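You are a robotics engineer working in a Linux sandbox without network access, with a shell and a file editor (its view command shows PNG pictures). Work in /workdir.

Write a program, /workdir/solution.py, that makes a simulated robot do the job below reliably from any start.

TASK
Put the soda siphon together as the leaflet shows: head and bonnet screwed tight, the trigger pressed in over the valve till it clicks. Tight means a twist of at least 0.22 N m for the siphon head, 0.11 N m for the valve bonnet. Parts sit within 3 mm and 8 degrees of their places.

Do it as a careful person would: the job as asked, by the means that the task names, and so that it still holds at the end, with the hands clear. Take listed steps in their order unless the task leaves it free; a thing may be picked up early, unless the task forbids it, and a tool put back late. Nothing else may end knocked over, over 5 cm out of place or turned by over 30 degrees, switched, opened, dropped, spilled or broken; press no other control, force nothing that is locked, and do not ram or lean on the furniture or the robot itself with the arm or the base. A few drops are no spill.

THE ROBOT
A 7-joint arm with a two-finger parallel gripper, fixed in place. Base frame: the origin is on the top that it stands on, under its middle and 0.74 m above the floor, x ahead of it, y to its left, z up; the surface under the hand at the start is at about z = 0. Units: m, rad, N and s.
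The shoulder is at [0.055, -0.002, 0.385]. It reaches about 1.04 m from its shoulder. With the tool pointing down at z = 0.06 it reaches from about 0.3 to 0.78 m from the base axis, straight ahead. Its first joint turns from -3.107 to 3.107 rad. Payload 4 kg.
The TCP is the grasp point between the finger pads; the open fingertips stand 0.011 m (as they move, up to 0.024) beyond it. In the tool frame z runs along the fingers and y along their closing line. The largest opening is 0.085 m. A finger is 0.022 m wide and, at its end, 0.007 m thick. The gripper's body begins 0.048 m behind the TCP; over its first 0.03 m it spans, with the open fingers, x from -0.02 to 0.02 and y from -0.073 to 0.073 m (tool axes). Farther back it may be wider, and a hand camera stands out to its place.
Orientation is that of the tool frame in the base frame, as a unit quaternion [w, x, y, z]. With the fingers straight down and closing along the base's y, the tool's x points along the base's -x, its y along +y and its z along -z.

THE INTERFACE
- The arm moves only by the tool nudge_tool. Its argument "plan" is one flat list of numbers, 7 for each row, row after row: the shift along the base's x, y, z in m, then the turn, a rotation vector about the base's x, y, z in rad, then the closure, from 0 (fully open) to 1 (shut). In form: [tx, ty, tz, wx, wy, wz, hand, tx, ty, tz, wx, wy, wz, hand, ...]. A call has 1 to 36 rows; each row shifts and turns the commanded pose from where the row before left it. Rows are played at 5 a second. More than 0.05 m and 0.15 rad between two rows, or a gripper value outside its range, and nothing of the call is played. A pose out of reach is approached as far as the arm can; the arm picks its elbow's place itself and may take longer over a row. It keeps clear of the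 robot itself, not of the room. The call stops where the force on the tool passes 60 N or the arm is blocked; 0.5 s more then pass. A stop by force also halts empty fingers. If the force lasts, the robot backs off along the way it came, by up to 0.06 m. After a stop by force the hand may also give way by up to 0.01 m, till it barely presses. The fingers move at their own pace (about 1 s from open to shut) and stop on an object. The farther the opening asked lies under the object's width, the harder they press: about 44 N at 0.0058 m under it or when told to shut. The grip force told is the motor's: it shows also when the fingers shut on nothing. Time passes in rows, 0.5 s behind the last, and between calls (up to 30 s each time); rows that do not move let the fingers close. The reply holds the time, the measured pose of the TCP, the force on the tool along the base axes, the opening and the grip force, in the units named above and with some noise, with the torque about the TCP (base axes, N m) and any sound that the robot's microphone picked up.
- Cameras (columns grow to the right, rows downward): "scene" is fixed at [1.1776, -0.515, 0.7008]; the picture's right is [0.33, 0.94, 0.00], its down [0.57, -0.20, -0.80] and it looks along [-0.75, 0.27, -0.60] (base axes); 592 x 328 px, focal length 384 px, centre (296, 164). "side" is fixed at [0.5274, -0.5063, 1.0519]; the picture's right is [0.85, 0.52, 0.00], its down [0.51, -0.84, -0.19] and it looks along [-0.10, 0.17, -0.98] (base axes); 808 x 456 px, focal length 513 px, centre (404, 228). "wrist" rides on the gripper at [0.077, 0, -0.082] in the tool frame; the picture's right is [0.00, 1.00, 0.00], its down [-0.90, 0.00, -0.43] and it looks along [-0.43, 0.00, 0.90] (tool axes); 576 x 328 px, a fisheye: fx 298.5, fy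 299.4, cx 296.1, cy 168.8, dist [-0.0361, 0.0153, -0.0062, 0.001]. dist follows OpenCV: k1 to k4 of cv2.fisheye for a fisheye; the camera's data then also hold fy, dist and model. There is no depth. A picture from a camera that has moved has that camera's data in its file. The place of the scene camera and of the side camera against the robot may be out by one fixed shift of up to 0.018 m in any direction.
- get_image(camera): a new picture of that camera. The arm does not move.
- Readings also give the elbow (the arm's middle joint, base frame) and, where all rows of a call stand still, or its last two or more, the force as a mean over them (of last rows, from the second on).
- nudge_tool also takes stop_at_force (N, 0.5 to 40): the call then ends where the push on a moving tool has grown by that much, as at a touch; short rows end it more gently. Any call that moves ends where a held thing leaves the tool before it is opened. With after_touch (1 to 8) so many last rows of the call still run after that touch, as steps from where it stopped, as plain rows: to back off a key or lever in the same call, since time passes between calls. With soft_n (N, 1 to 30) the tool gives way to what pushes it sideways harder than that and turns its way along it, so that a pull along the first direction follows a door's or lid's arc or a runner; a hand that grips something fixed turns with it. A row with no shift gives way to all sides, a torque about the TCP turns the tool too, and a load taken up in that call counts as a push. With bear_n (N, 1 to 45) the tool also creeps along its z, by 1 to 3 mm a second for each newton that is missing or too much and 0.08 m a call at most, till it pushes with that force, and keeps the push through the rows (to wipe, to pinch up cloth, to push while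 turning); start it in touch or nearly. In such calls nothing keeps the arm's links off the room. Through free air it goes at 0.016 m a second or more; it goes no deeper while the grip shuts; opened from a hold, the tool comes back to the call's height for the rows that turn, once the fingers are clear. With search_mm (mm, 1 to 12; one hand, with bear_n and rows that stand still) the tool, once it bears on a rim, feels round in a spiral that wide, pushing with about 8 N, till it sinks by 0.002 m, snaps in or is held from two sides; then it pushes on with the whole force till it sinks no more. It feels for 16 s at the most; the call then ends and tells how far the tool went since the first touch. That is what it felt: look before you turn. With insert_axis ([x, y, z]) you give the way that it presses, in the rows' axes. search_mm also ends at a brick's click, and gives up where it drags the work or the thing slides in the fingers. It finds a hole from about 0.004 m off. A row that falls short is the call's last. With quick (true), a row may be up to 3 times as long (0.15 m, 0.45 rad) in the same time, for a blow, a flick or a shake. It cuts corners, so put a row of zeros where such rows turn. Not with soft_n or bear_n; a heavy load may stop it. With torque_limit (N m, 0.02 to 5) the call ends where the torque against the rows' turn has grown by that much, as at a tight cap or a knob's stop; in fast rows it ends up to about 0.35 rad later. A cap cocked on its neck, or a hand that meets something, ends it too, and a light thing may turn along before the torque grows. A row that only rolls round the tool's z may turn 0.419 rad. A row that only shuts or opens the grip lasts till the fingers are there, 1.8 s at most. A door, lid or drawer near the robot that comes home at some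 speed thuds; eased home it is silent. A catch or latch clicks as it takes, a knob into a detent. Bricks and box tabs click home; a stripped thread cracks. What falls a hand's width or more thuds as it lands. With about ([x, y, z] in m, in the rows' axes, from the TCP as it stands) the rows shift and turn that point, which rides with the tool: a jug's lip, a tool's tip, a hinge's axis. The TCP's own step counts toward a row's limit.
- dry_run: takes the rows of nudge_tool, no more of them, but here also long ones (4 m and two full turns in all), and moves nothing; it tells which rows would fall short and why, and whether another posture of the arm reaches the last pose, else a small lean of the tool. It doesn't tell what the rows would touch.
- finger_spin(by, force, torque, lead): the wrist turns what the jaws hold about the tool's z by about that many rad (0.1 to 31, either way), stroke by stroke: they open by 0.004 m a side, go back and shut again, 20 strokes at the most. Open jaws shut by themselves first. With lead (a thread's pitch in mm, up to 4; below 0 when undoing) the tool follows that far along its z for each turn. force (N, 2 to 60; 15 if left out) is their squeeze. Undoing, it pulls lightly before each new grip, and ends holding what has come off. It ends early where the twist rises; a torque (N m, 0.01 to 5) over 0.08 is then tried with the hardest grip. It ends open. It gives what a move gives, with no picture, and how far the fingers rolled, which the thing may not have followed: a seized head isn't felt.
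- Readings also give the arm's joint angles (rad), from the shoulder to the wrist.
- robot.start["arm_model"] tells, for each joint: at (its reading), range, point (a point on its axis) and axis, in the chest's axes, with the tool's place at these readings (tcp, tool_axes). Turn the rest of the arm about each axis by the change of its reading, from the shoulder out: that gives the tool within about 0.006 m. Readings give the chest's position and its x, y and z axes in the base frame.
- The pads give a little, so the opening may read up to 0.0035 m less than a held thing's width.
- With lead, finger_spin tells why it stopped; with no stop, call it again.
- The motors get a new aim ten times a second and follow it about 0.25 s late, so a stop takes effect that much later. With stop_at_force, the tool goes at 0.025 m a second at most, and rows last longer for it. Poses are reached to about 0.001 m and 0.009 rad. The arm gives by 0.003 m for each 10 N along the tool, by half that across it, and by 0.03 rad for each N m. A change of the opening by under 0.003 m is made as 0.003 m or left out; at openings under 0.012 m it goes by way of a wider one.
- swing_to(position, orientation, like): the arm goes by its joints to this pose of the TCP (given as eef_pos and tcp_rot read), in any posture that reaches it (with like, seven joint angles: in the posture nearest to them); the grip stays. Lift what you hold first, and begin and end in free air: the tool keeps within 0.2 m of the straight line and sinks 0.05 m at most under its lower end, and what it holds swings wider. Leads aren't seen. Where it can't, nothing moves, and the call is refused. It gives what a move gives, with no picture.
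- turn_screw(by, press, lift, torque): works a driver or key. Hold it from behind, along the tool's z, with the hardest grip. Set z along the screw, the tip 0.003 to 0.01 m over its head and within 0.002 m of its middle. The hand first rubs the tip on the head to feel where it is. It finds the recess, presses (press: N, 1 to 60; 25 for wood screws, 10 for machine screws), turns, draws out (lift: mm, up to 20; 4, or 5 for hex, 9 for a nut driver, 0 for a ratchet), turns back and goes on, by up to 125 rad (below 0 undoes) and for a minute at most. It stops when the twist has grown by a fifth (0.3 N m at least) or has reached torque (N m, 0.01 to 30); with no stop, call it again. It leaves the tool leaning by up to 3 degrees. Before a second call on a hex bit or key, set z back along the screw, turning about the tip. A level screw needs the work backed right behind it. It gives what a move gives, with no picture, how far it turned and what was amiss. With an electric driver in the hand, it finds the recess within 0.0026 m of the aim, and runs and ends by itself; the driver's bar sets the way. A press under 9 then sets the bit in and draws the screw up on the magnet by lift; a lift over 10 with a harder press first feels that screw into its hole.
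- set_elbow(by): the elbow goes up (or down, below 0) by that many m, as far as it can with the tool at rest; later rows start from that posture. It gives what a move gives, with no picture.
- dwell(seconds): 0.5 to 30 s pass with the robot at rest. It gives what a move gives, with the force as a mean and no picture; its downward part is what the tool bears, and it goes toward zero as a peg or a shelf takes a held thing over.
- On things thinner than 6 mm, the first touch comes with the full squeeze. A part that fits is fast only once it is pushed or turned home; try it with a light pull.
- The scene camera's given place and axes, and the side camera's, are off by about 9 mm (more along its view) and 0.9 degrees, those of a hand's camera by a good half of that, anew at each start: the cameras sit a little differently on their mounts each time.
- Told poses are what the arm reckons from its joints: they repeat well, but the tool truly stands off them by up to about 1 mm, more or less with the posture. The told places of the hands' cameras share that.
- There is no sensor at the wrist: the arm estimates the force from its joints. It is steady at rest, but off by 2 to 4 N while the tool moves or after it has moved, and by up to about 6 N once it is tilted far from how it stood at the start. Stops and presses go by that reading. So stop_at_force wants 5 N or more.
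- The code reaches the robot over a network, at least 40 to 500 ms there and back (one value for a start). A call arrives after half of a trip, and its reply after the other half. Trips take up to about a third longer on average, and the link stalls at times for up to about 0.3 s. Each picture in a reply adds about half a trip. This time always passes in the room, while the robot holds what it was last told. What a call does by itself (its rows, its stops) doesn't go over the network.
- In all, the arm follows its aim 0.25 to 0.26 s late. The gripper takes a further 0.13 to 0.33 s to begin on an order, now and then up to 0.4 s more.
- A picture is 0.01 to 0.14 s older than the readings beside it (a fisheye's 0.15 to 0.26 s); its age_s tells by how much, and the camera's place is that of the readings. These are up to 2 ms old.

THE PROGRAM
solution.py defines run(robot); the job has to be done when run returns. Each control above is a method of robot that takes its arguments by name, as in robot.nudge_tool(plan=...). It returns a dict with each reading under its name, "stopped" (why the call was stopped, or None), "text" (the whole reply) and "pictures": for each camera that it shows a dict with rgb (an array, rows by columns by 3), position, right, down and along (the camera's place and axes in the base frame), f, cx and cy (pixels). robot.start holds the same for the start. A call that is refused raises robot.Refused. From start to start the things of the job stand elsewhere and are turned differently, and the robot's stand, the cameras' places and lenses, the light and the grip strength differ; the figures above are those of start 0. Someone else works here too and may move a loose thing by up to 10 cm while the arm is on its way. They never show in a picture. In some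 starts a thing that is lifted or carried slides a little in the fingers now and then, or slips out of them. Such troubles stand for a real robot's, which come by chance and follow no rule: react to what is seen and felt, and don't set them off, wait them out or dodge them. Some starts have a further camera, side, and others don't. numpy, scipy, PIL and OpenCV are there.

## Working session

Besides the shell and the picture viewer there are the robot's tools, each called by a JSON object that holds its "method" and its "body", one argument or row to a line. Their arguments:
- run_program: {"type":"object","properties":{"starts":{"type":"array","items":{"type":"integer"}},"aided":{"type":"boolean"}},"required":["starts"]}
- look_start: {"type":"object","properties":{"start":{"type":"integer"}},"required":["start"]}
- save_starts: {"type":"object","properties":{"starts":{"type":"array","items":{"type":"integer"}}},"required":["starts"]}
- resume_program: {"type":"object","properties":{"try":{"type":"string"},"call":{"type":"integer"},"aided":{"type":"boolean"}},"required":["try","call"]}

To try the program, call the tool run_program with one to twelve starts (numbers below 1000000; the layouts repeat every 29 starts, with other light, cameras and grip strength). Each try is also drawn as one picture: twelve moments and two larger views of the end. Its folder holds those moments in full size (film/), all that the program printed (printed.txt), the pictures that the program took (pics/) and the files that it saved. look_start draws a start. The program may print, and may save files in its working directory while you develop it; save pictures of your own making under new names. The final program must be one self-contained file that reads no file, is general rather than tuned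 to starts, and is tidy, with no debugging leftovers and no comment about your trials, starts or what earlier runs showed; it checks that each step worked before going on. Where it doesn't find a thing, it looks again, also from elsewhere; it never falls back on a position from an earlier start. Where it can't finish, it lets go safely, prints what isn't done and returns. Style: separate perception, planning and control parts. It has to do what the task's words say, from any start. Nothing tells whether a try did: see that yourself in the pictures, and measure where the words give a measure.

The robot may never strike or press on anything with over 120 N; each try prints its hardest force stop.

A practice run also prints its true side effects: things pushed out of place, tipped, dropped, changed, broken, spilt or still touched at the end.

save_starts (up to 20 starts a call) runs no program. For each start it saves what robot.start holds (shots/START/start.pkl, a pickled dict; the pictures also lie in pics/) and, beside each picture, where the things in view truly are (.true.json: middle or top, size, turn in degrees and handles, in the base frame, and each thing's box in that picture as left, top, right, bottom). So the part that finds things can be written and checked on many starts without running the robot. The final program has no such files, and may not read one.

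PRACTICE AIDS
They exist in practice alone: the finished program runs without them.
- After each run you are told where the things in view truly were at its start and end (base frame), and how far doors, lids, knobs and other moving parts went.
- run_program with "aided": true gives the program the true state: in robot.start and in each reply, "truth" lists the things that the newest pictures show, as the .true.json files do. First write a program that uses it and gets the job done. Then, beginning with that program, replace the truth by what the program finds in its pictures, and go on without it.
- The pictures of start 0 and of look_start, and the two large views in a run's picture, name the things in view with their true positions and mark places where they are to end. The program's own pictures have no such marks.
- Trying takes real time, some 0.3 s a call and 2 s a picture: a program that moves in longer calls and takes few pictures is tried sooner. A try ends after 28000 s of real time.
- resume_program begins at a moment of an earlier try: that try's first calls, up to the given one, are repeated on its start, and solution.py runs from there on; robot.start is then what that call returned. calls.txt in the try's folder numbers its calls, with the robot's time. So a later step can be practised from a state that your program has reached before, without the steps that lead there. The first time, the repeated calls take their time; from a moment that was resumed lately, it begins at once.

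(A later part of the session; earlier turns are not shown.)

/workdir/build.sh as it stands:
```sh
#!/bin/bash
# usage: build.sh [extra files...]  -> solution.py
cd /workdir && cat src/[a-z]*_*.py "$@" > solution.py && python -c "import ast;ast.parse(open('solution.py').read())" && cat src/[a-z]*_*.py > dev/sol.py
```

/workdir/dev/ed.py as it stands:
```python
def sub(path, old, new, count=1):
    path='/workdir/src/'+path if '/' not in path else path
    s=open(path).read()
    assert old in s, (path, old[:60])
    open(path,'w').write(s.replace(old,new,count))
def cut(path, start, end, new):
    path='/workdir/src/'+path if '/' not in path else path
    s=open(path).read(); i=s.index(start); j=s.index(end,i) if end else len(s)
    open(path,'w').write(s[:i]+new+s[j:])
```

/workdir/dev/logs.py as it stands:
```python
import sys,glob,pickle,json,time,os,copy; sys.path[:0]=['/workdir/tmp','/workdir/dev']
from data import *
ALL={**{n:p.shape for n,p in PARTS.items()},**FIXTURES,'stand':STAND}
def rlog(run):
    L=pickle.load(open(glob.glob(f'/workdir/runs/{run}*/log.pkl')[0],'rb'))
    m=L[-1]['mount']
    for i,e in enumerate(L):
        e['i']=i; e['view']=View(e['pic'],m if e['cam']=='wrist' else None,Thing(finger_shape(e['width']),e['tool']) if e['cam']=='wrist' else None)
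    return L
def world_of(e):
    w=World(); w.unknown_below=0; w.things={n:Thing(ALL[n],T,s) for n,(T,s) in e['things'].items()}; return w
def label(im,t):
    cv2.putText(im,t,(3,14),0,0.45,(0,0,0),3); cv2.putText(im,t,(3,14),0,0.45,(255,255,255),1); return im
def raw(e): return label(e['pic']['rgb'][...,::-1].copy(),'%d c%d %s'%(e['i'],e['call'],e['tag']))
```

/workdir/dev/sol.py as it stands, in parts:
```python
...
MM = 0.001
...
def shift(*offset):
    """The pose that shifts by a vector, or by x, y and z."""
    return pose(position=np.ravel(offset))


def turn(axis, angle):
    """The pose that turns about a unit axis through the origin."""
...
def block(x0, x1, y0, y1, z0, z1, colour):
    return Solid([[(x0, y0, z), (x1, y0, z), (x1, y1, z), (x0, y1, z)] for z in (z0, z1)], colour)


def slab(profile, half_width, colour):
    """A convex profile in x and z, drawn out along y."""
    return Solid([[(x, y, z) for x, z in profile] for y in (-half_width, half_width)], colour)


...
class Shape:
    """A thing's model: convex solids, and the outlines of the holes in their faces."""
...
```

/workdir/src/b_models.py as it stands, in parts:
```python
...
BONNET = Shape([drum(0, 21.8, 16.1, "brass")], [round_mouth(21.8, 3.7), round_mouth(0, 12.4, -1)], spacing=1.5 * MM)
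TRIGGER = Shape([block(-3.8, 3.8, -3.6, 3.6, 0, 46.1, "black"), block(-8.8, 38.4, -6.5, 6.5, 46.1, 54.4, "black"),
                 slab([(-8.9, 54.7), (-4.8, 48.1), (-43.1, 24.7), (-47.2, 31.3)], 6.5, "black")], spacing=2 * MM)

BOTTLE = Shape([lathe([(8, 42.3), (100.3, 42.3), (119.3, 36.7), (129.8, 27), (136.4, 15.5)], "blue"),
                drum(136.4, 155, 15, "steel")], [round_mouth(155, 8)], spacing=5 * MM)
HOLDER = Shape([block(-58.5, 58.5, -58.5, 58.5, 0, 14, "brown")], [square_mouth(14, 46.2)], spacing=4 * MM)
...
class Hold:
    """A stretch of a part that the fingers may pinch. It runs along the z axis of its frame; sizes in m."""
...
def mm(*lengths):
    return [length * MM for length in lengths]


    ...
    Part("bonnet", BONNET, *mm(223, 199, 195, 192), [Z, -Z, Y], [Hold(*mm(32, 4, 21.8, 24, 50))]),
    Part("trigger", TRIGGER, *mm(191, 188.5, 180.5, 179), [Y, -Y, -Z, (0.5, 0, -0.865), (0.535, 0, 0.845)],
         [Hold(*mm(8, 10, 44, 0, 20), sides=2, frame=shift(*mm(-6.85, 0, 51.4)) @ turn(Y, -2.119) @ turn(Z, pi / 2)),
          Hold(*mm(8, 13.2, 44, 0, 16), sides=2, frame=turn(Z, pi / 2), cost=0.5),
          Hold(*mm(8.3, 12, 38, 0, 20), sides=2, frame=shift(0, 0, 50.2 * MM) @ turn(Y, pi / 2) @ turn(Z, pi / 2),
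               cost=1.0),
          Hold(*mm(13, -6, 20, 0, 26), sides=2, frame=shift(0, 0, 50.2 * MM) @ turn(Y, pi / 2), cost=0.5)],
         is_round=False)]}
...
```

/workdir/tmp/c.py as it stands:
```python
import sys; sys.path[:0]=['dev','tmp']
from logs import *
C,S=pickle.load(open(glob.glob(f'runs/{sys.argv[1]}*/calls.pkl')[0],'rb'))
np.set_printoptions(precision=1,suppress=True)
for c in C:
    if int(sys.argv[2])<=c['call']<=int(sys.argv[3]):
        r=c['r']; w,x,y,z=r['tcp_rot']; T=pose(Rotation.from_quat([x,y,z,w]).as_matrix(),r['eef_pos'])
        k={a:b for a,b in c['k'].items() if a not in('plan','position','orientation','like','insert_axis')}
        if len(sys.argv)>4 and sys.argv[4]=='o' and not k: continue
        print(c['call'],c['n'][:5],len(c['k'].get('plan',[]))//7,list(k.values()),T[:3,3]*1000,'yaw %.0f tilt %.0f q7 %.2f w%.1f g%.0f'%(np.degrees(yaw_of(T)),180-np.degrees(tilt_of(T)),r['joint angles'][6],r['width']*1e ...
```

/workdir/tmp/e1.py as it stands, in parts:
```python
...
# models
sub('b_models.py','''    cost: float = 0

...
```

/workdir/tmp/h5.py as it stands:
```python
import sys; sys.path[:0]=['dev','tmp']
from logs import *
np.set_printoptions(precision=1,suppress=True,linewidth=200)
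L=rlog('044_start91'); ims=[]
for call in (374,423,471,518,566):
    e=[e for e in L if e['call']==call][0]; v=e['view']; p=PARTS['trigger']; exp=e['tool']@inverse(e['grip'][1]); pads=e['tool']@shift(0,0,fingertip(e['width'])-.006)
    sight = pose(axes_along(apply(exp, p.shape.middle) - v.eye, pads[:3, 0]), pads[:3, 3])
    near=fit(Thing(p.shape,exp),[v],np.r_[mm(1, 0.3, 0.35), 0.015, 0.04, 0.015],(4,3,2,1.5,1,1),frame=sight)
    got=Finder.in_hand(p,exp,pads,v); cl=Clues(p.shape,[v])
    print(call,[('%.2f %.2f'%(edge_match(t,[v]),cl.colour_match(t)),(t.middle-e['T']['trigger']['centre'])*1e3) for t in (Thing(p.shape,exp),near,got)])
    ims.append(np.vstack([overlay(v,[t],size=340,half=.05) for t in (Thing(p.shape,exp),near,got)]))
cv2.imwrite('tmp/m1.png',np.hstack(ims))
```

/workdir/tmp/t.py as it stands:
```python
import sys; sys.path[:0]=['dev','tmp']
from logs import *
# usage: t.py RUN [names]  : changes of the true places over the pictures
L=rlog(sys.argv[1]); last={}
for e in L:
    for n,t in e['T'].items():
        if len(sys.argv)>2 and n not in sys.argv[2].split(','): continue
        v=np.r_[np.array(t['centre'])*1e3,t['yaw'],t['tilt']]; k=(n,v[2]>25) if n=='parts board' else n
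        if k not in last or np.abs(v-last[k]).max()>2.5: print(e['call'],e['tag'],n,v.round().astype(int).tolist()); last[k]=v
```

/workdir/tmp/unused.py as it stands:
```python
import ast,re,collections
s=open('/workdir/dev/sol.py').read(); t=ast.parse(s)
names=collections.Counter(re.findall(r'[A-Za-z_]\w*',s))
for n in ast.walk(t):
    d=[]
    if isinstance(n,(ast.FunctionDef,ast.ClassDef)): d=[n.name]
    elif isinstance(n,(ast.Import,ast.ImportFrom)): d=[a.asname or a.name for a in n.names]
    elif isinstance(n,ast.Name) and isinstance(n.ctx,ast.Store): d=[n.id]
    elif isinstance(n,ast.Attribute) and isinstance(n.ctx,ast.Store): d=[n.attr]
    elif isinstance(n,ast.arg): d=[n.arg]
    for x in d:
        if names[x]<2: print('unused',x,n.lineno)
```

View /workdir/tmp/m1.png

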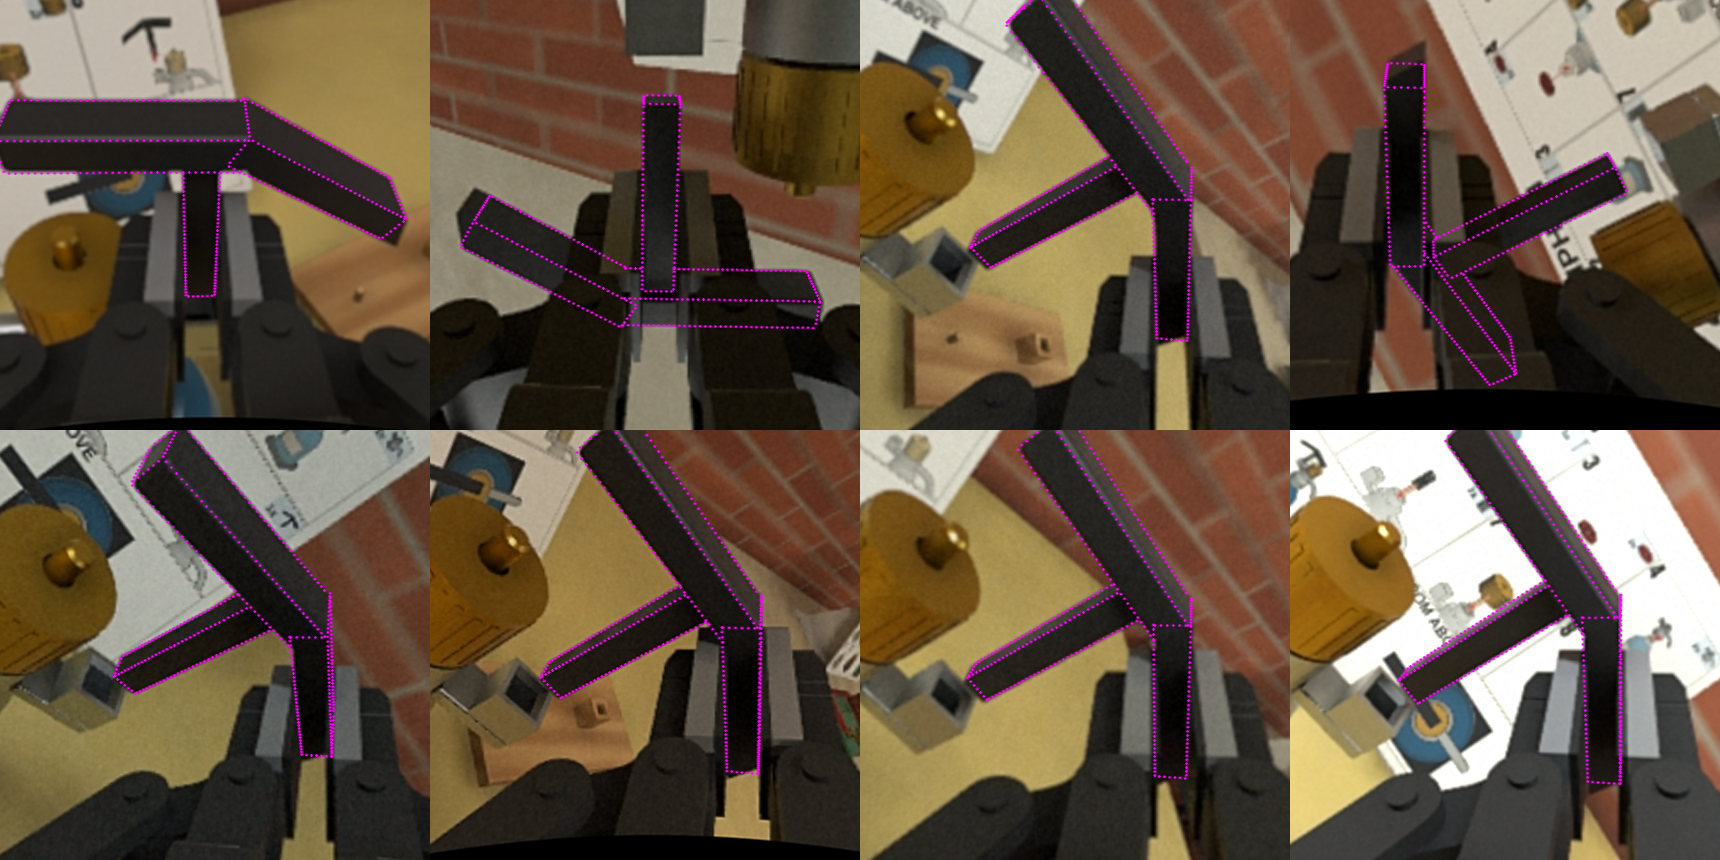

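```bash
cd /workdir && PYTHONPATH=dev python - <<'E'
from ed import *
cut('b_models.py',"TRIGGER = Shape(","\nBOTTLE = ","""TRIGGER = Shape([block(-3.8, 3.8, -3.5, 3.5, 0, 46.1, "black"), block(-8.9, 38.4, -6.7, 6.7, 46.1, 54.3, "black"),
                 slab([(-8.9, 54.6), (-8.9, 45.7), (-45, 23.6), (-45, 32.5)], 6.9, "black")], spacing=2 * MM)
""")
sub('b_models.py',"(0.5, 0, -0.865), (0.535, 0, 0.845)","(0.52, 0, -0.853), (0.497, 0, 0.868)")
sub('b_models.py',"Hold(*mm(8, 10, 44, 0, 20), sides=2, frame=shift(*mm(-6.85, 0, 51.4)) @ turn(Y, -2.119)","Hold(*mm(7.6, 8, 40, 0, 20), sides=2, frame=shift(*mm(-8.9, 0, 50.2)) @ turn(Y, -2.12)")
sub('b_models.py',"Hold(*mm(8.3, 12, 38","Hold(*mm(9, 12, 38")
sub('b_models.py',"Hold(*mm(13, -6, 20","Hold(*mm(14, -6, 20")
E
sed -n '/^TRIGGER = /,/^BOTTLE/p' src/b_models.py; ./build.sh; python tmp/h5.py
```

```text
TRIGGER = Shape([block(-3.8, 3.8, -3.5, 3.5, 0, 46.1, "black"), block(-8.9, 38.4, -6.7, 6.7, 46.1, 54.3, "black"),
                 slab([(-8.9, 54.6), (-8.9, 45.7), (-45, 23.6), (-45, 32.5)], 6.9, "black")], spacing=2 * MM)

BOTTLE = Shape([lathe([(8, 42.3), (100.3, 42.3), (119.3, 36.7), (129.8, 27), (136.4, 15.5)], "blue"),
374 [('0.46 0.59', array([ 0.4,  0.1, -0.3])), ('0.62 0.62', array([0.7, 0.3, 0.6])), ('0.62 0.62', array([0.7, 0.3, 0.6]))]
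423 [('0.42 0.62', array([1.4, 1. , 0.1])), ('0.62 0.63', array([1.5, 0.7, 1.1])), ('0.62 0.63', array([1.5, 0.7, 1.1]))]
471 [('0.52 0.75', array([ 0.7,  0.8, -1. ])), ('0.67 0.75', array([1.1, 0.3, 0. ])), ('0.67 0.75', array([1.1, 0.3, 0. ]))]
518 [('0.40 0.65', array([ 1.4, -0.8,  4.7])), ('0.62 0.65', array([ 0.5, -0.1,  4.7])), ('0.68 0.72', array([ 1.1, -0.1,  0.8]))]
566 [('0.46 0.69', array([ 1.2, -0.3,  0.1])), ('0.54 0.68', array([ 0.3,  0.4, -0.4])), ('0.64 0.69', array([0.3, 0.5, 0. ]))]
```

View /workdir/tmp/m1.png

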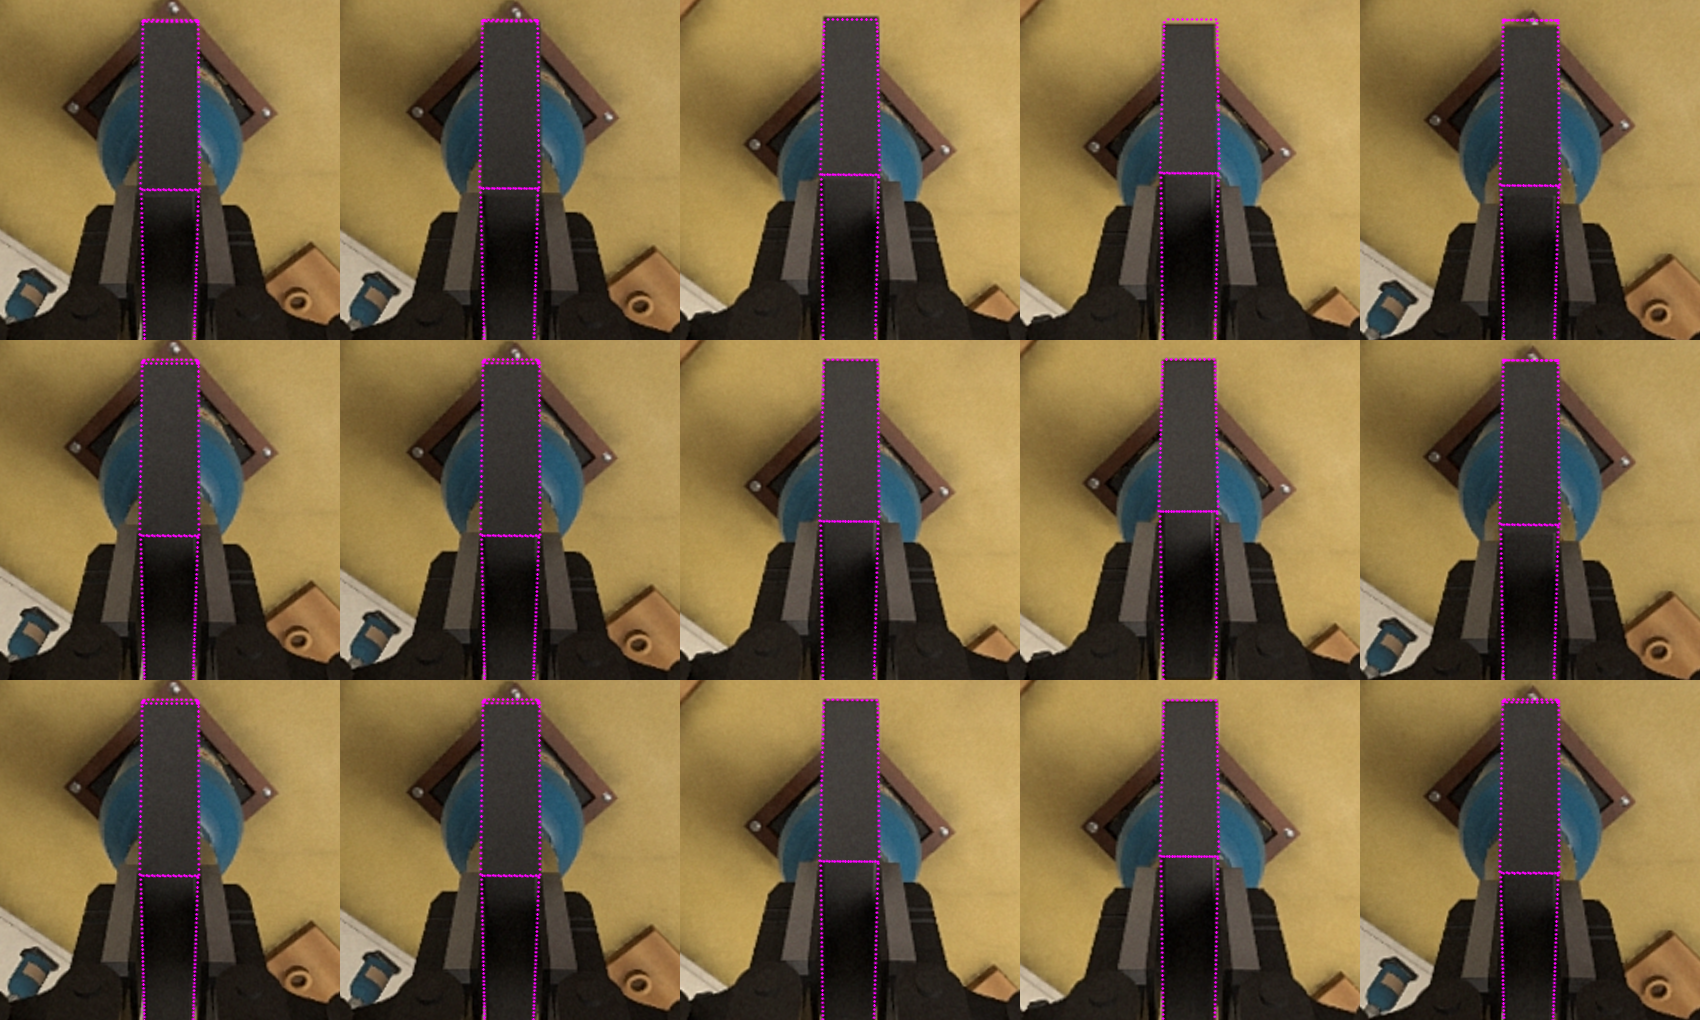

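```bash
cd /workdir && python dev/mkresume.py 044_start91 325 trigger && ./build.sh dev/trace.py dev/resume.py
```

```text
(no output)
```

{"method": "resume_program", "body": {
  "try": "044_start91",
  "call": 325,
  "aided": true
}}

```text
start 91: the program ran to its end; ended at 1012 s after 92 calls; force stops 0; side effects: none; picture: runs/045_start91/film.png
truly, at the start (base frame, m): dip tube middle [0.174, -0.206, 0.078], turned 1.0 degrees; neck seal middle [0.234, -0.205, 0.027], turned 1.0 degrees; valve stem middle [0.543, -0.422, 0.023], turned 0.0 degrees; valve spring middle [0.463, -0.319, 0.012], turned -139.0 degrees; siphon head middle [0.626, -0.348, 0.016], turned 65.0 degrees; valve bonnet middle [0.379, -0.308, 0.011], turned -153.0 degrees; siphon trigger middle [0.769, -0.432, 0.007], turned 140.0 degrees; leaflet middle [0.557, 0.043, 0.133], turned 7.0 degrees; siphon bottle middle [0.5, -0.24, 0.078], turned 0.0 degrees; parts board middle [0.74, -0.2, 0.017], turned 0.0 degrees
truly, at the end (base frame, m): dip tube middle [0.5, -0.241, 0.106], turned 26.0 degrees; neck seal middle [0.5, -0.241, 0.16], turned 42.0 degrees; valve stem middle [0.5, -0.241, 0.2], turned -178.0 degrees; valve spring middle [0.499, -0.241, 0.196], turned 45.0 degrees; siphon head middle [0.492, -0.233, 0.172], turned 138.0 degrees; valve bonnet middle [0.5, -0.24, 0.203], turned 67.0 degrees; siphon trigger middle [0.526, -0.264, 0.206], turned 136.0 degrees; siphon bottle middle [0.5, -0.24, 0.078], turned -1.0 degrees; leaflet middle [0.557, 0.043, 0.133], turned 7.0 degrees; parts board middle [0.74, -0.2, 0.017], turned 0.0 degrees
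The trigger: it slipped out of the fingers.
The trigger: it slipped out of the fingers.
The siphon is put together.
```

```bash
cd /workdir && cut -c1-170 runs/045_start91/trace.txt; python tmp/c.py 045_start91 12 50; python tmp/t.py 045_start91 trigger
```

```text
[7 838s] note trigger q1.55 n2 err[ 0.3 -0.2 -0.1] tilt 90/90 yaw 140/140
[7 838s] locate trigger at [ 769.3 -432.2    6.9]
[7 838s] transfer trigger NONE
[7 838s] stopover up [0.5 0.  0.9] cpu 7
[12 855s] confirm q1.60 err[-0.1  0.9 -0.1] tilt 90/90 yaw 141/140
[16 861s] pick w9.2 f34
[17 863s] REFUSED swing_to it found n moved [-0.72, 1.29, -0.03, 0.63, -0.19, 1.25, 1.46] from [-0.5, 1.29, -0.03, 0.56, 0.11, 0.98, 2.91]
[18 867s] go_straight REFUSED -> True
[20 871s]     lay_down swing  [ 601.1 -403.9  106.6] F [0.8, 2.5, 1.4] tz 0.05 w0.0 ['stopped: the held thing left the tool']
[20 871s] SETBACK in lay_down it slipped out of the fingers
[26 884s] note trigger q1.50 n2 err[-0.   0.2 -0.1] tilt 90/90 yaw 16/16
[33 897s] note trigger q1.44 n2 err[-0.3 -0.2 -0.1] tilt 90/90 yaw 16/16
[33 897s] locate trigger at [ 577.7 -382.2    6.9]
[33 897s] transfer trigger a90 back2 up0 tilt0 g0.1 c1.9
[38 903s] confirm q1.47 err[-0.4  0.2 -0.1] tilt 90/90 yaw 16/16
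[42 910s]     pick nudge  [ 559.5 -400.1   57.6] F [0.7, 2.6, 1.1] tz -0.19 w0.0 ['stopped in row 4: the held thing left the tool']
[42 910s] SETBACK in pick it slipped out of the fingers
[47 921s] note trigger q1.54 n2 err[ 0.6 -0.9 -0.1] tilt 90/90 yaw 16/16
[55 937s] note trigger q1.42 n2 err[-0.1  0.3 -0.1] tilt 90/90 yaw 16/16
[55 937s] locate trigger at [ 576.9 -380.7    6.9]
[55 937s] transfer trigger a90 back2 up0 tilt0 g0.1 c1.9
[60 942s] confirm q1.44 err[ 0.  -0.2 -0.1] tilt 90/90 yaw 16/16
[64 949s] pick w7.5 f35
[69 965s] held trigger moved [ 0.1  0.2 -0.2] rot [ 0.1 -0.2 -0.2] e0.77 err[0.9 0.5 1.1] tilt 0/0 yaw 136/137
[69 965s] drift bonnet [-0.4 -0.3  0.2]
[73 972s] insert z180.9
[79 985s] on_siphon trigger q1.31 off [ 0.1 -0.1  1.3] err[ 0.4 -0.4 -0.4] tilt 1/0 yaw 136/136
[79 985s] state_of trigger home
[83 993s]     press_trigger nudge stop_a=6 [ 523.8 -262.   259.6] F [-0.4, 0.5, 1.2] tz -0.13 w0.0 ['stopped in row 10: force']
[84 997s]     press_trigger nudge bear_n=12 [ 524.7 -262.5  259.4] F [-4.4, 1.4, 12.1] tz -0.14 w0.0 []
[85 1000s]     press_trigger nudge bear_n=25 [ 525.8 -262.1  258.2] F [-4.6, 4.1, 24.5] tz -0.05 w0.0 ['heard: snap']
[90 1009s] on_siphon trigger q1.39 off [0.2 0.6 0.6] err[0.6 0.2 0.9] tilt 0/0 yaw 137/136
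[90 1009s] state_of trigger home
13 nudge 2 [] [ 747.4 -384.1   66.3] yaw 141 tilt 18 q7 2.90 w20.1 g0 [-0.5, 1.6, 1.8] -0.2 
14 nudge 10 [6] [ 757.7 -392.5   27.5] yaw 141 tilt 18 q7 2.90 w20.1 g0 [0.0, 3.8, 3.0] -0.3 
15 nudge 1 [] [ 757.7 -392.7   27.6] yaw 141 tilt 18 q7 2.90 w9.2 g34 [0.0, 3.7, 3.0] -0.31 
16 nudge 4 [] [ 758.1 -391.9   57.7] yaw 141 tilt 18 q7 2.90 w9.2 g34 [-0.4, 3.6, 0.5] -0.3 
17 swing 0 [] [ 757.7 -391.8  119.8] yaw 141 tilt 18 q7 2.91 w8.8 g35 [0.1, 2.6, 1.7] -0.35 
18 nudge 20 [] [ 626.6 -399.5   89.5] yaw 39 tilt 12 q7 1.49 w8.8 g35 [3.1, 2.1, 1.4] -0.07 
19 swing 0 [] [ 625.8 -401.   119.4] yaw 39 tilt 12 q7 1.48 w9.2 g34 [-0.1, 1.5, 0.7] -0.01 
20 swing 0 [] [ 601.1 -403.9  106.6] yaw 26 tilt 8 q7 1.26 w0.0 g28 [0.8, 2.5, 1.4] 0.05 the held thing left the tool; 
21 swing 0 [] [ 601.  -404.2  119.7] yaw 26 tilt 8 q7 1.25 w0.0 g27 [0.5, 2.2, 0.3] -0.04 
22 swing 0 [] [ 584.5 -382.5  293.5] yaw 30 tilt 3 q7 1.19 w0.0 g28 [0.5, 1.9, 0.3] -0.14 
24 swing 0 [] [ 549.4 -405.7  288.6] yaw -60 tilt 6 q7 -0.27 w0.0 g28 [0.3, 2.9, 1.8] -0.13 
25 swing 0 [] [ 512.4 -424.2  285. ] yaw -150 tilt 8 q7 -1.74 w0.0 g27 [2.7, 2.4, 2.8] -0.09 
27 swing 0 [] [ 583.3 -378.4  119.8] yaw -150 tilt 11 q7 -1.77 w0.0 g28 [-0.7, 0.6, 1.2] -0.05 
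28 swing 0 [] [ 583.5 -379.   100.5] yaw -150 tilt 11 q7 -1.76 w0.0 g27 [-0.8, 3.1, 1.4] -0.1 
30 swing 0 [] [ 583.8 -379.8  120. ] yaw -150 tilt 11 q7 -1.77 w0.0 g28 [0.1, 2.2, 1.1] -0.23 
31 swing 0 [] [ 553.4 -381.4  120. ] yaw -0 tilt 0 q7 0.67 w0.0 g27 [1.4, 3.2, 1.8] -0.18 
32 swing 0 [] [ 554.1 -382.1   96.8] yaw -0 tilt 0 q7 0.67 w0.0 g27 [-0.6, 2.1, 2.4] -0.11 
34 nudge 1 [] [ 553.9 -382.    96.5] yaw -0 tilt 0 q7 0.66 w20.1 g0 [-0.4, 2.5, 0.6] -0.12 
35 swing 0 [] [ 553.7 -382.1  119.7] yaw -0 tilt 0 q7 0.66 w20.1 g0 [0.7, 3.4, -0.5] -0.13 
36 swing 0 [] [ 559.8 -401.2  119.8] yaw -16 tilt 0 q7 0.41 w20.1 g0 [-0.6, 3.5, -0.1] -0.11 
37 swing 0 [] [ 559.9 -400.9   77.2] yaw -15 tilt 0 q7 0.41 w20.1 g0 [0.3, 1.5, 1.1] -0.05 
39 nudge 2 [] [ 559.9 -400.    67.2] yaw -15 tilt 0 q7 0.41 w20.1 g0 [0.1, 2.4, 0.9] -0.08 
40 nudge 10 [6] [ 559.9 -400.2   27.3] yaw -15 tilt 0 q7 0.41 w20.1 g0 [0.3, 1.8, 1.9] -0.09 
41 nudge 1 [] [ 560.  -400.3   27.7] yaw -15 tilt 0 q7 0.41 w7.5 g35 [0.2, 1.8, 2.2] -0.09 
42 nudge 4 [] [ 559.5 -400.1   57.6] yaw -15 tilt 0 q7 0.41 w0.0 g28 [0.7, 2.6, 1.1] -0.19 stopped in row 4: the held thi
43 swing 0 [] [ 559.8 -401.   120.4] yaw -15 tilt 0 q7 0.41 w0.0 g28 [0.3, 1.1, 0.6] -0.05 
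44 swing 0 [] [ 591.  -389.6  293.5] yaw -30 tilt 3 q7 0.13 w0.0 g28 [0.4, -0.1, 1.1] -0.17 
46 swing 0 [] [ 509.5 -381.6  284.9] yaw -180 tilt 8 q7 -2.33 w0.0 g28 [1.5, 2.3, 0.5] -0.22 
48 swing 0 [] [ 584.1 -381.6  119.1] yaw -180 tilt 11 q7 -2.33 w0.0 g28 [-1.5, 1.7, 0.7] -0.19 
49 swing 0 [] [ 583.6 -382.4   99.9] yaw -180 tilt 11 q7 -2.30 w0.0 g28 [-0.6, 2.5, 1.7] -0.16 
3 locate:trigger trigger [769, -432, 7, 140, 90]
23 locate:trigger trigger [578, -382, 7, 16, 90]
69 insert trigger [525, -265, 227, 137, 0]
77 inspect:trigger trigger [526, -264, 208, 136, 0]
```

```bash
cd /workdir && grep -B6 -A12 "closed to 9.9" runs/044_start91/trace.txt | cut -c1-170; python tmp/t.py 044_start91 spring; cat tmp/hid.py; python tmp/hid.py 044
```

```text
[207 482s] insert z178.0
[214 498s] state_of stem home
[222 515s] note spring q1.66 n2 err[ 0.5 -0.1 -0.3] tilt 0/0
[222 515s] locate spring at [ 463.5 -319.1   11.7]
[222 515s] transfer spring a15 back0 up0 tilt15 g0.4 c1.4
[227 526s] confirm q1.67 err[ 0.7  0.3 -0.3] tilt 0/0
[232 534s] SETBACK in pick the fingers closed to 9.9 mm on it
[241 554s] note spring q1.59 n2 err[ 1.   0.  -0.3] tilt 0/0
[241 554s] note spring q1.62 n1 err[ 0.9  0.1 -0.3] tilt 0/0
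[250 571s] note spring q1.63 n2 err[ 0.6 -0.4 -0.3] tilt 0/0
[250 571s] locate spring at [ 416.6 -364.4   11.7]
[250 571s] transfer spring a0 back0 up0 tilt0 g0.0 c0.5
[254 575s] confirm q1.65 err[ 0.6 -0.2 -0.3] tilt 0/0
[258 582s] pick w12.2 f19
[263 595s] held spring moved [-0.6 -0.1 -0.5] rot [-0.5 -1.1 -0. ] e0.68 err[0.4 0.2 0.2] tilt 1/0
[263 595s] drift head [-0.4 -0.4  0. ]
[265 597s] held spring moved [0.3 0.1 0.1] rot [-0.2  0.3  0. ] e0.65 err[ 0.2 -0.4  0.1] tilt 1/1
[265 597s] drift head [-0.3 -0.5  0. ]
[269 606s] insert z189.8
5 survey spring [463, -319, 12, -139, 0]
236 locate:spring spring [416, -364, 12, -142, 0]
263 insert spring [501, -240, 244, 55, 0]
271 inspect:spring spring [500, -241, 196, 47, 0]
318 inspect:bonnet spring [499, -241, 196, 44, 0]
392 insert spring [501, -241, 196, 47, 0]
535 insert spring [501, -241, 196, 41, 0]
584 insert spring [500, -241, 196, 38, 0]
593 lay_down spring [500, -241, 196, 35, 0]
import pickle,numpy as np,glob,re,sys
from collections import defaultdict
np.set_printoptions(precision=1,suppress=True,linewidth=220)
G=defaultdict(list); big=[]
for d in sorted(sum([glob.glob(f'/workdir/runs/{p}_start*') for p in sys.argv[1:]],[])):
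    try: C,S=pickle.load(open(d+'/calls.pkl','rb'))
    except Exception: continue
    for p,c in zip(C,C[1:]):
        o=lambda c:c['n'][:5]+''.join(' '+a[:4] for a in c['k'] if a in('bear_n','stop_at_force','torque_limit','search_mm'))+(' STOP' if c['r']['stopped'] else '')
        F=np.array(c['r']['contact_force'])
        if np.linalg.norm(F)>8.5 and 'bear_n' not in c['k']: big.append((d[-11:],c['call'],c['tag'],o(p),'->',o(c),F,'w%.1f'%(c['r']['width']*1e3)))
        if c['n']=='nudge_tool' and len(c['k'])==1 and not c['r']['stopped']:
            want=np.reshape(c['k']['plan'],(-1,7))[:,:3].sum(0); e=(np.array(c['r']['eef_pos'])-p['r']['eef_pos']-want)*1e3
            G[c['tag'],o(p),bool(np.any(want))].append(e)
for k,v in sorted(G.items()):
    v=np.array(v); n=np.linalg.norm(v,axis=1)
    if n.max()>2.5: print(k,len(v),'n>2.5: %d'%(n>2.5).sum(),'worst',v[n.argmax()],'z range',v[:,2].min().round(1),v[:,2].max().round(1))
for b in big: print(*b)
('insert', 'nudge bear sear', True) 9 n>2.5: 8 worst [-3.4  2.8 -5.7] z range -5.9 0.5
('let_go', 'nudge', True) 73 n>2.5: 3 worst [-3.3 -1.1 -4. ] z range -4.0 0.8
('let_go', 'nudge stop', False) 60 n>2.5: 1 worst [-0.9  0.2 -2.7] z range -2.7 0.2
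('press_seal', 'nudge stop', True) 9 n>2.5: 2 worst [-0.7  0.1 -2.5] z range -2.5 -1.4
('press_trigger', 'nudge bear', True) 10 n>2.5: 10 worst [ -2.5   0.4 -20.9] z range -20.9 -11.7
('screw_head', 'nudge', True) 149 n>2.5: 27 worst [-1.7  0.6 -3.8] z range -3.8 1.1
('screw_head', 'nudge bear torq', False) 66 n>2.5: 4 worst [-0.4  0.8 -2.8] z range -2.8 0.0
```

```bash
cd /workdir && python tmp/c.py 044_start91 351 360 && python dev/mkresume.py 044_start91 355 trigger && ./build.sh dev/trace.py dev/resume.py
```

```text
351 nudge 2 [] [ 315.3 -367.8   93.5] yaw 104 tilt 76 q7 -2.31 w8.8 g35 [2.3, -0.8, -1.4] 0.1 
352 nudge 16 [6] [ 315.  -368.3   66.8] yaw 105 tilt 76 q7 -2.29 w8.8 g35 [-0.4, 1.7, 1.3] -0.51 stopped in row 16: the force o
353 nudge 1 [] [ 315.  -368.2   66.7] yaw 105 tilt 76 q7 -2.29 w12.9 g0 [-0.6, 1.7, 0.7] -0.51 
354 nudge 6 [] [ 270.3 -386.8   79.6] yaw 104 tilt 76 q7 -2.33 w12.9 g0 [0.0, 2.0, -2.2] -0.41 
355 swing 0 [] [ 270.7 -386.1  170.6] yaw 104 tilt 76 q7 -2.40 w12.9 g0 [-1.9, 1.8, -1.7] -0.45 
356 swing 0 [] [ 304.6 -357.2  147.5] yaw 132 tilt 50 q7 -2.24 w12.9 g0 [-0.3, 2.4, -0.6] -0.34 
357 swing 0 [] [ 356.1 -403.6  170.4] yaw 167 tilt 20 q7 -2.06 w12.9 g0 [0.4, 2.5, -0.2] -0.15 
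358 swing 0 [] [ 355.8 -402.9  112.1] yaw 167 tilt 20 q7 -2.02 w12.9 g0 [0.9, 1.1, 2.5] -0.13 
360 swing 0 [] [ 353.1 -396.3  108.7] yaw -74 tilt 18 q7 -0.22 w12.9 g0 [-0.5, 1.4, -0.4] 0.02 
```

{"method": "resume_program", "body": {
  "try": "044_start91",
  "call": 355,
  "aided": true
}}

```text
start 91: the program ran to its end; ended at 982 s after 39 calls; force stops 0; side effects: none; picture: runs/046_start91/film.png
truly, at the start (base frame, m): dip tube middle [0.174, -0.206, 0.078], turned 1.0 degrees; neck seal middle [0.234, -0.205, 0.027], turned 1.0 degrees; valve stem middle [0.543, -0.422, 0.023], turned 0.0 degrees; valve spring middle [0.463, -0.319, 0.012], turned -139.0 degrees; siphon head middle [0.626, -0.348, 0.016], turned 65.0 degrees; valve bonnet middle [0.379, -0.308, 0.011], turned -153.0 degrees; siphon trigger middle [0.769, -0.432, 0.007], turned 140.0 degrees; leaflet middle [0.557, 0.043, 0.133], turned 7.0 degrees; siphon bottle middle [0.5, -0.24, 0.078], turned 0.0 degrees; parts board middle [0.74, -0.2, 0.017], turned 0.0 degrees
truly, at the end (base frame, m): siphon head middle [0.492, -0.233, 0.172], turned 138.0 degrees; valve bonnet middle [0.5, -0.24, 0.203], turned 67.0 degrees; siphon trigger middle [0.526, -0.264, 0.206], turned 136.0 degrees; siphon bottle middle [0.5, -0.24, 0.078], turned -1.0 degrees; leaflet middle [0.557, 0.043, 0.133], turned 7.0 degrees; parts board middle [0.74, -0.2, 0.017], turned 0.0 degrees
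The siphon is put together.
```

```bash
cd /workdir && cut -c1-170 runs/046_start91/trace.txt
```

```text
[7 915s] note trigger q1.43 n2 err[ 0.6  0.2 -0.1] tilt 30/30 yaw 157/157
[7 915s] locate trigger at [ 319.6 -382.8   23.9]
[7 915s] transfer trigger a80 back-4 up0 tilt20 g0.3 c0.9
[11 923s] confirm q1.75 err[ 0.8  0.1 -0.1] tilt 30/30 yaw 157/157
[15 930s] pick w13.9 f35
[19 935s] held trigger moved [-0.  -0.2  0. ] rot [ 0.1  0.4 -0.1] e0.69 err[0.4 0.2 0.5] tilt 0/0 yaw 137/137
[19 935s] drift bonnet [0. 0. 0.]
[23 942s] insert z180.7
[27 956s] on_siphon trigger q1.34 off [-0.1 -0.1  2.3] err[ 0.3 -0.4  0.6] tilt 0/0 yaw 136/136
[27 956s] state_of trigger set on
[31 963s]     press_trigger nudge stop_a=6 [ 524.2 -262.1  259.5] F [0.8, 2.5, 4.3] tz -0.13 w0.0 ['stopped in row 10: force']
[32 967s]     press_trigger nudge bear_n=12 [ 524.5 -262.2  259.4] F [-1.2, 3.5, 12.1] tz -0.15 w0.0 []
[33 971s]     press_trigger nudge bear_n=25 [ 525.9 -262.   258.4] F [-4.4, 3.0, 25.7] tz -0.13 w0.0 ['heard: snap']
[38 979s] on_siphon trigger q1.36 off [0.2 0.4 1.6] err[ 0.7 -0.   1.9] tilt 0/0 yaw 136/136
[38 979s] state_of trigger home
```

```bash
cd /workdir && cp -r src bak/src_047 && cat build.sh && wc -l src/*.py && awk 'length>120' src/*.py && python tmp/unused.py; ls runs | tail -5
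```

```text
#!/bin/bash
# usage: build.sh [extra files...]  -> solution.py
cd /workdir && cat src/[a-z]*_*.py "$@" > solution.py && python -c "import ast;ast.parse(open('solution.py').read())" && cat src/[a-z]*_*.py > dev/sol.py
   320 src/a_geometry.py
   146 src/b_models.py
   240 src/c1_vision.py
   371 src/c2_finding.py
   318 src/d1_planning.py
   347 src/d2_handling.py
   227 src/e1_arm.py
   251 src/e2_lookout.py
   376 src/e3_job.py
  2596 total
unused run 2589
044_start97
044_start98
044_start99
045_start91
046_start91
```

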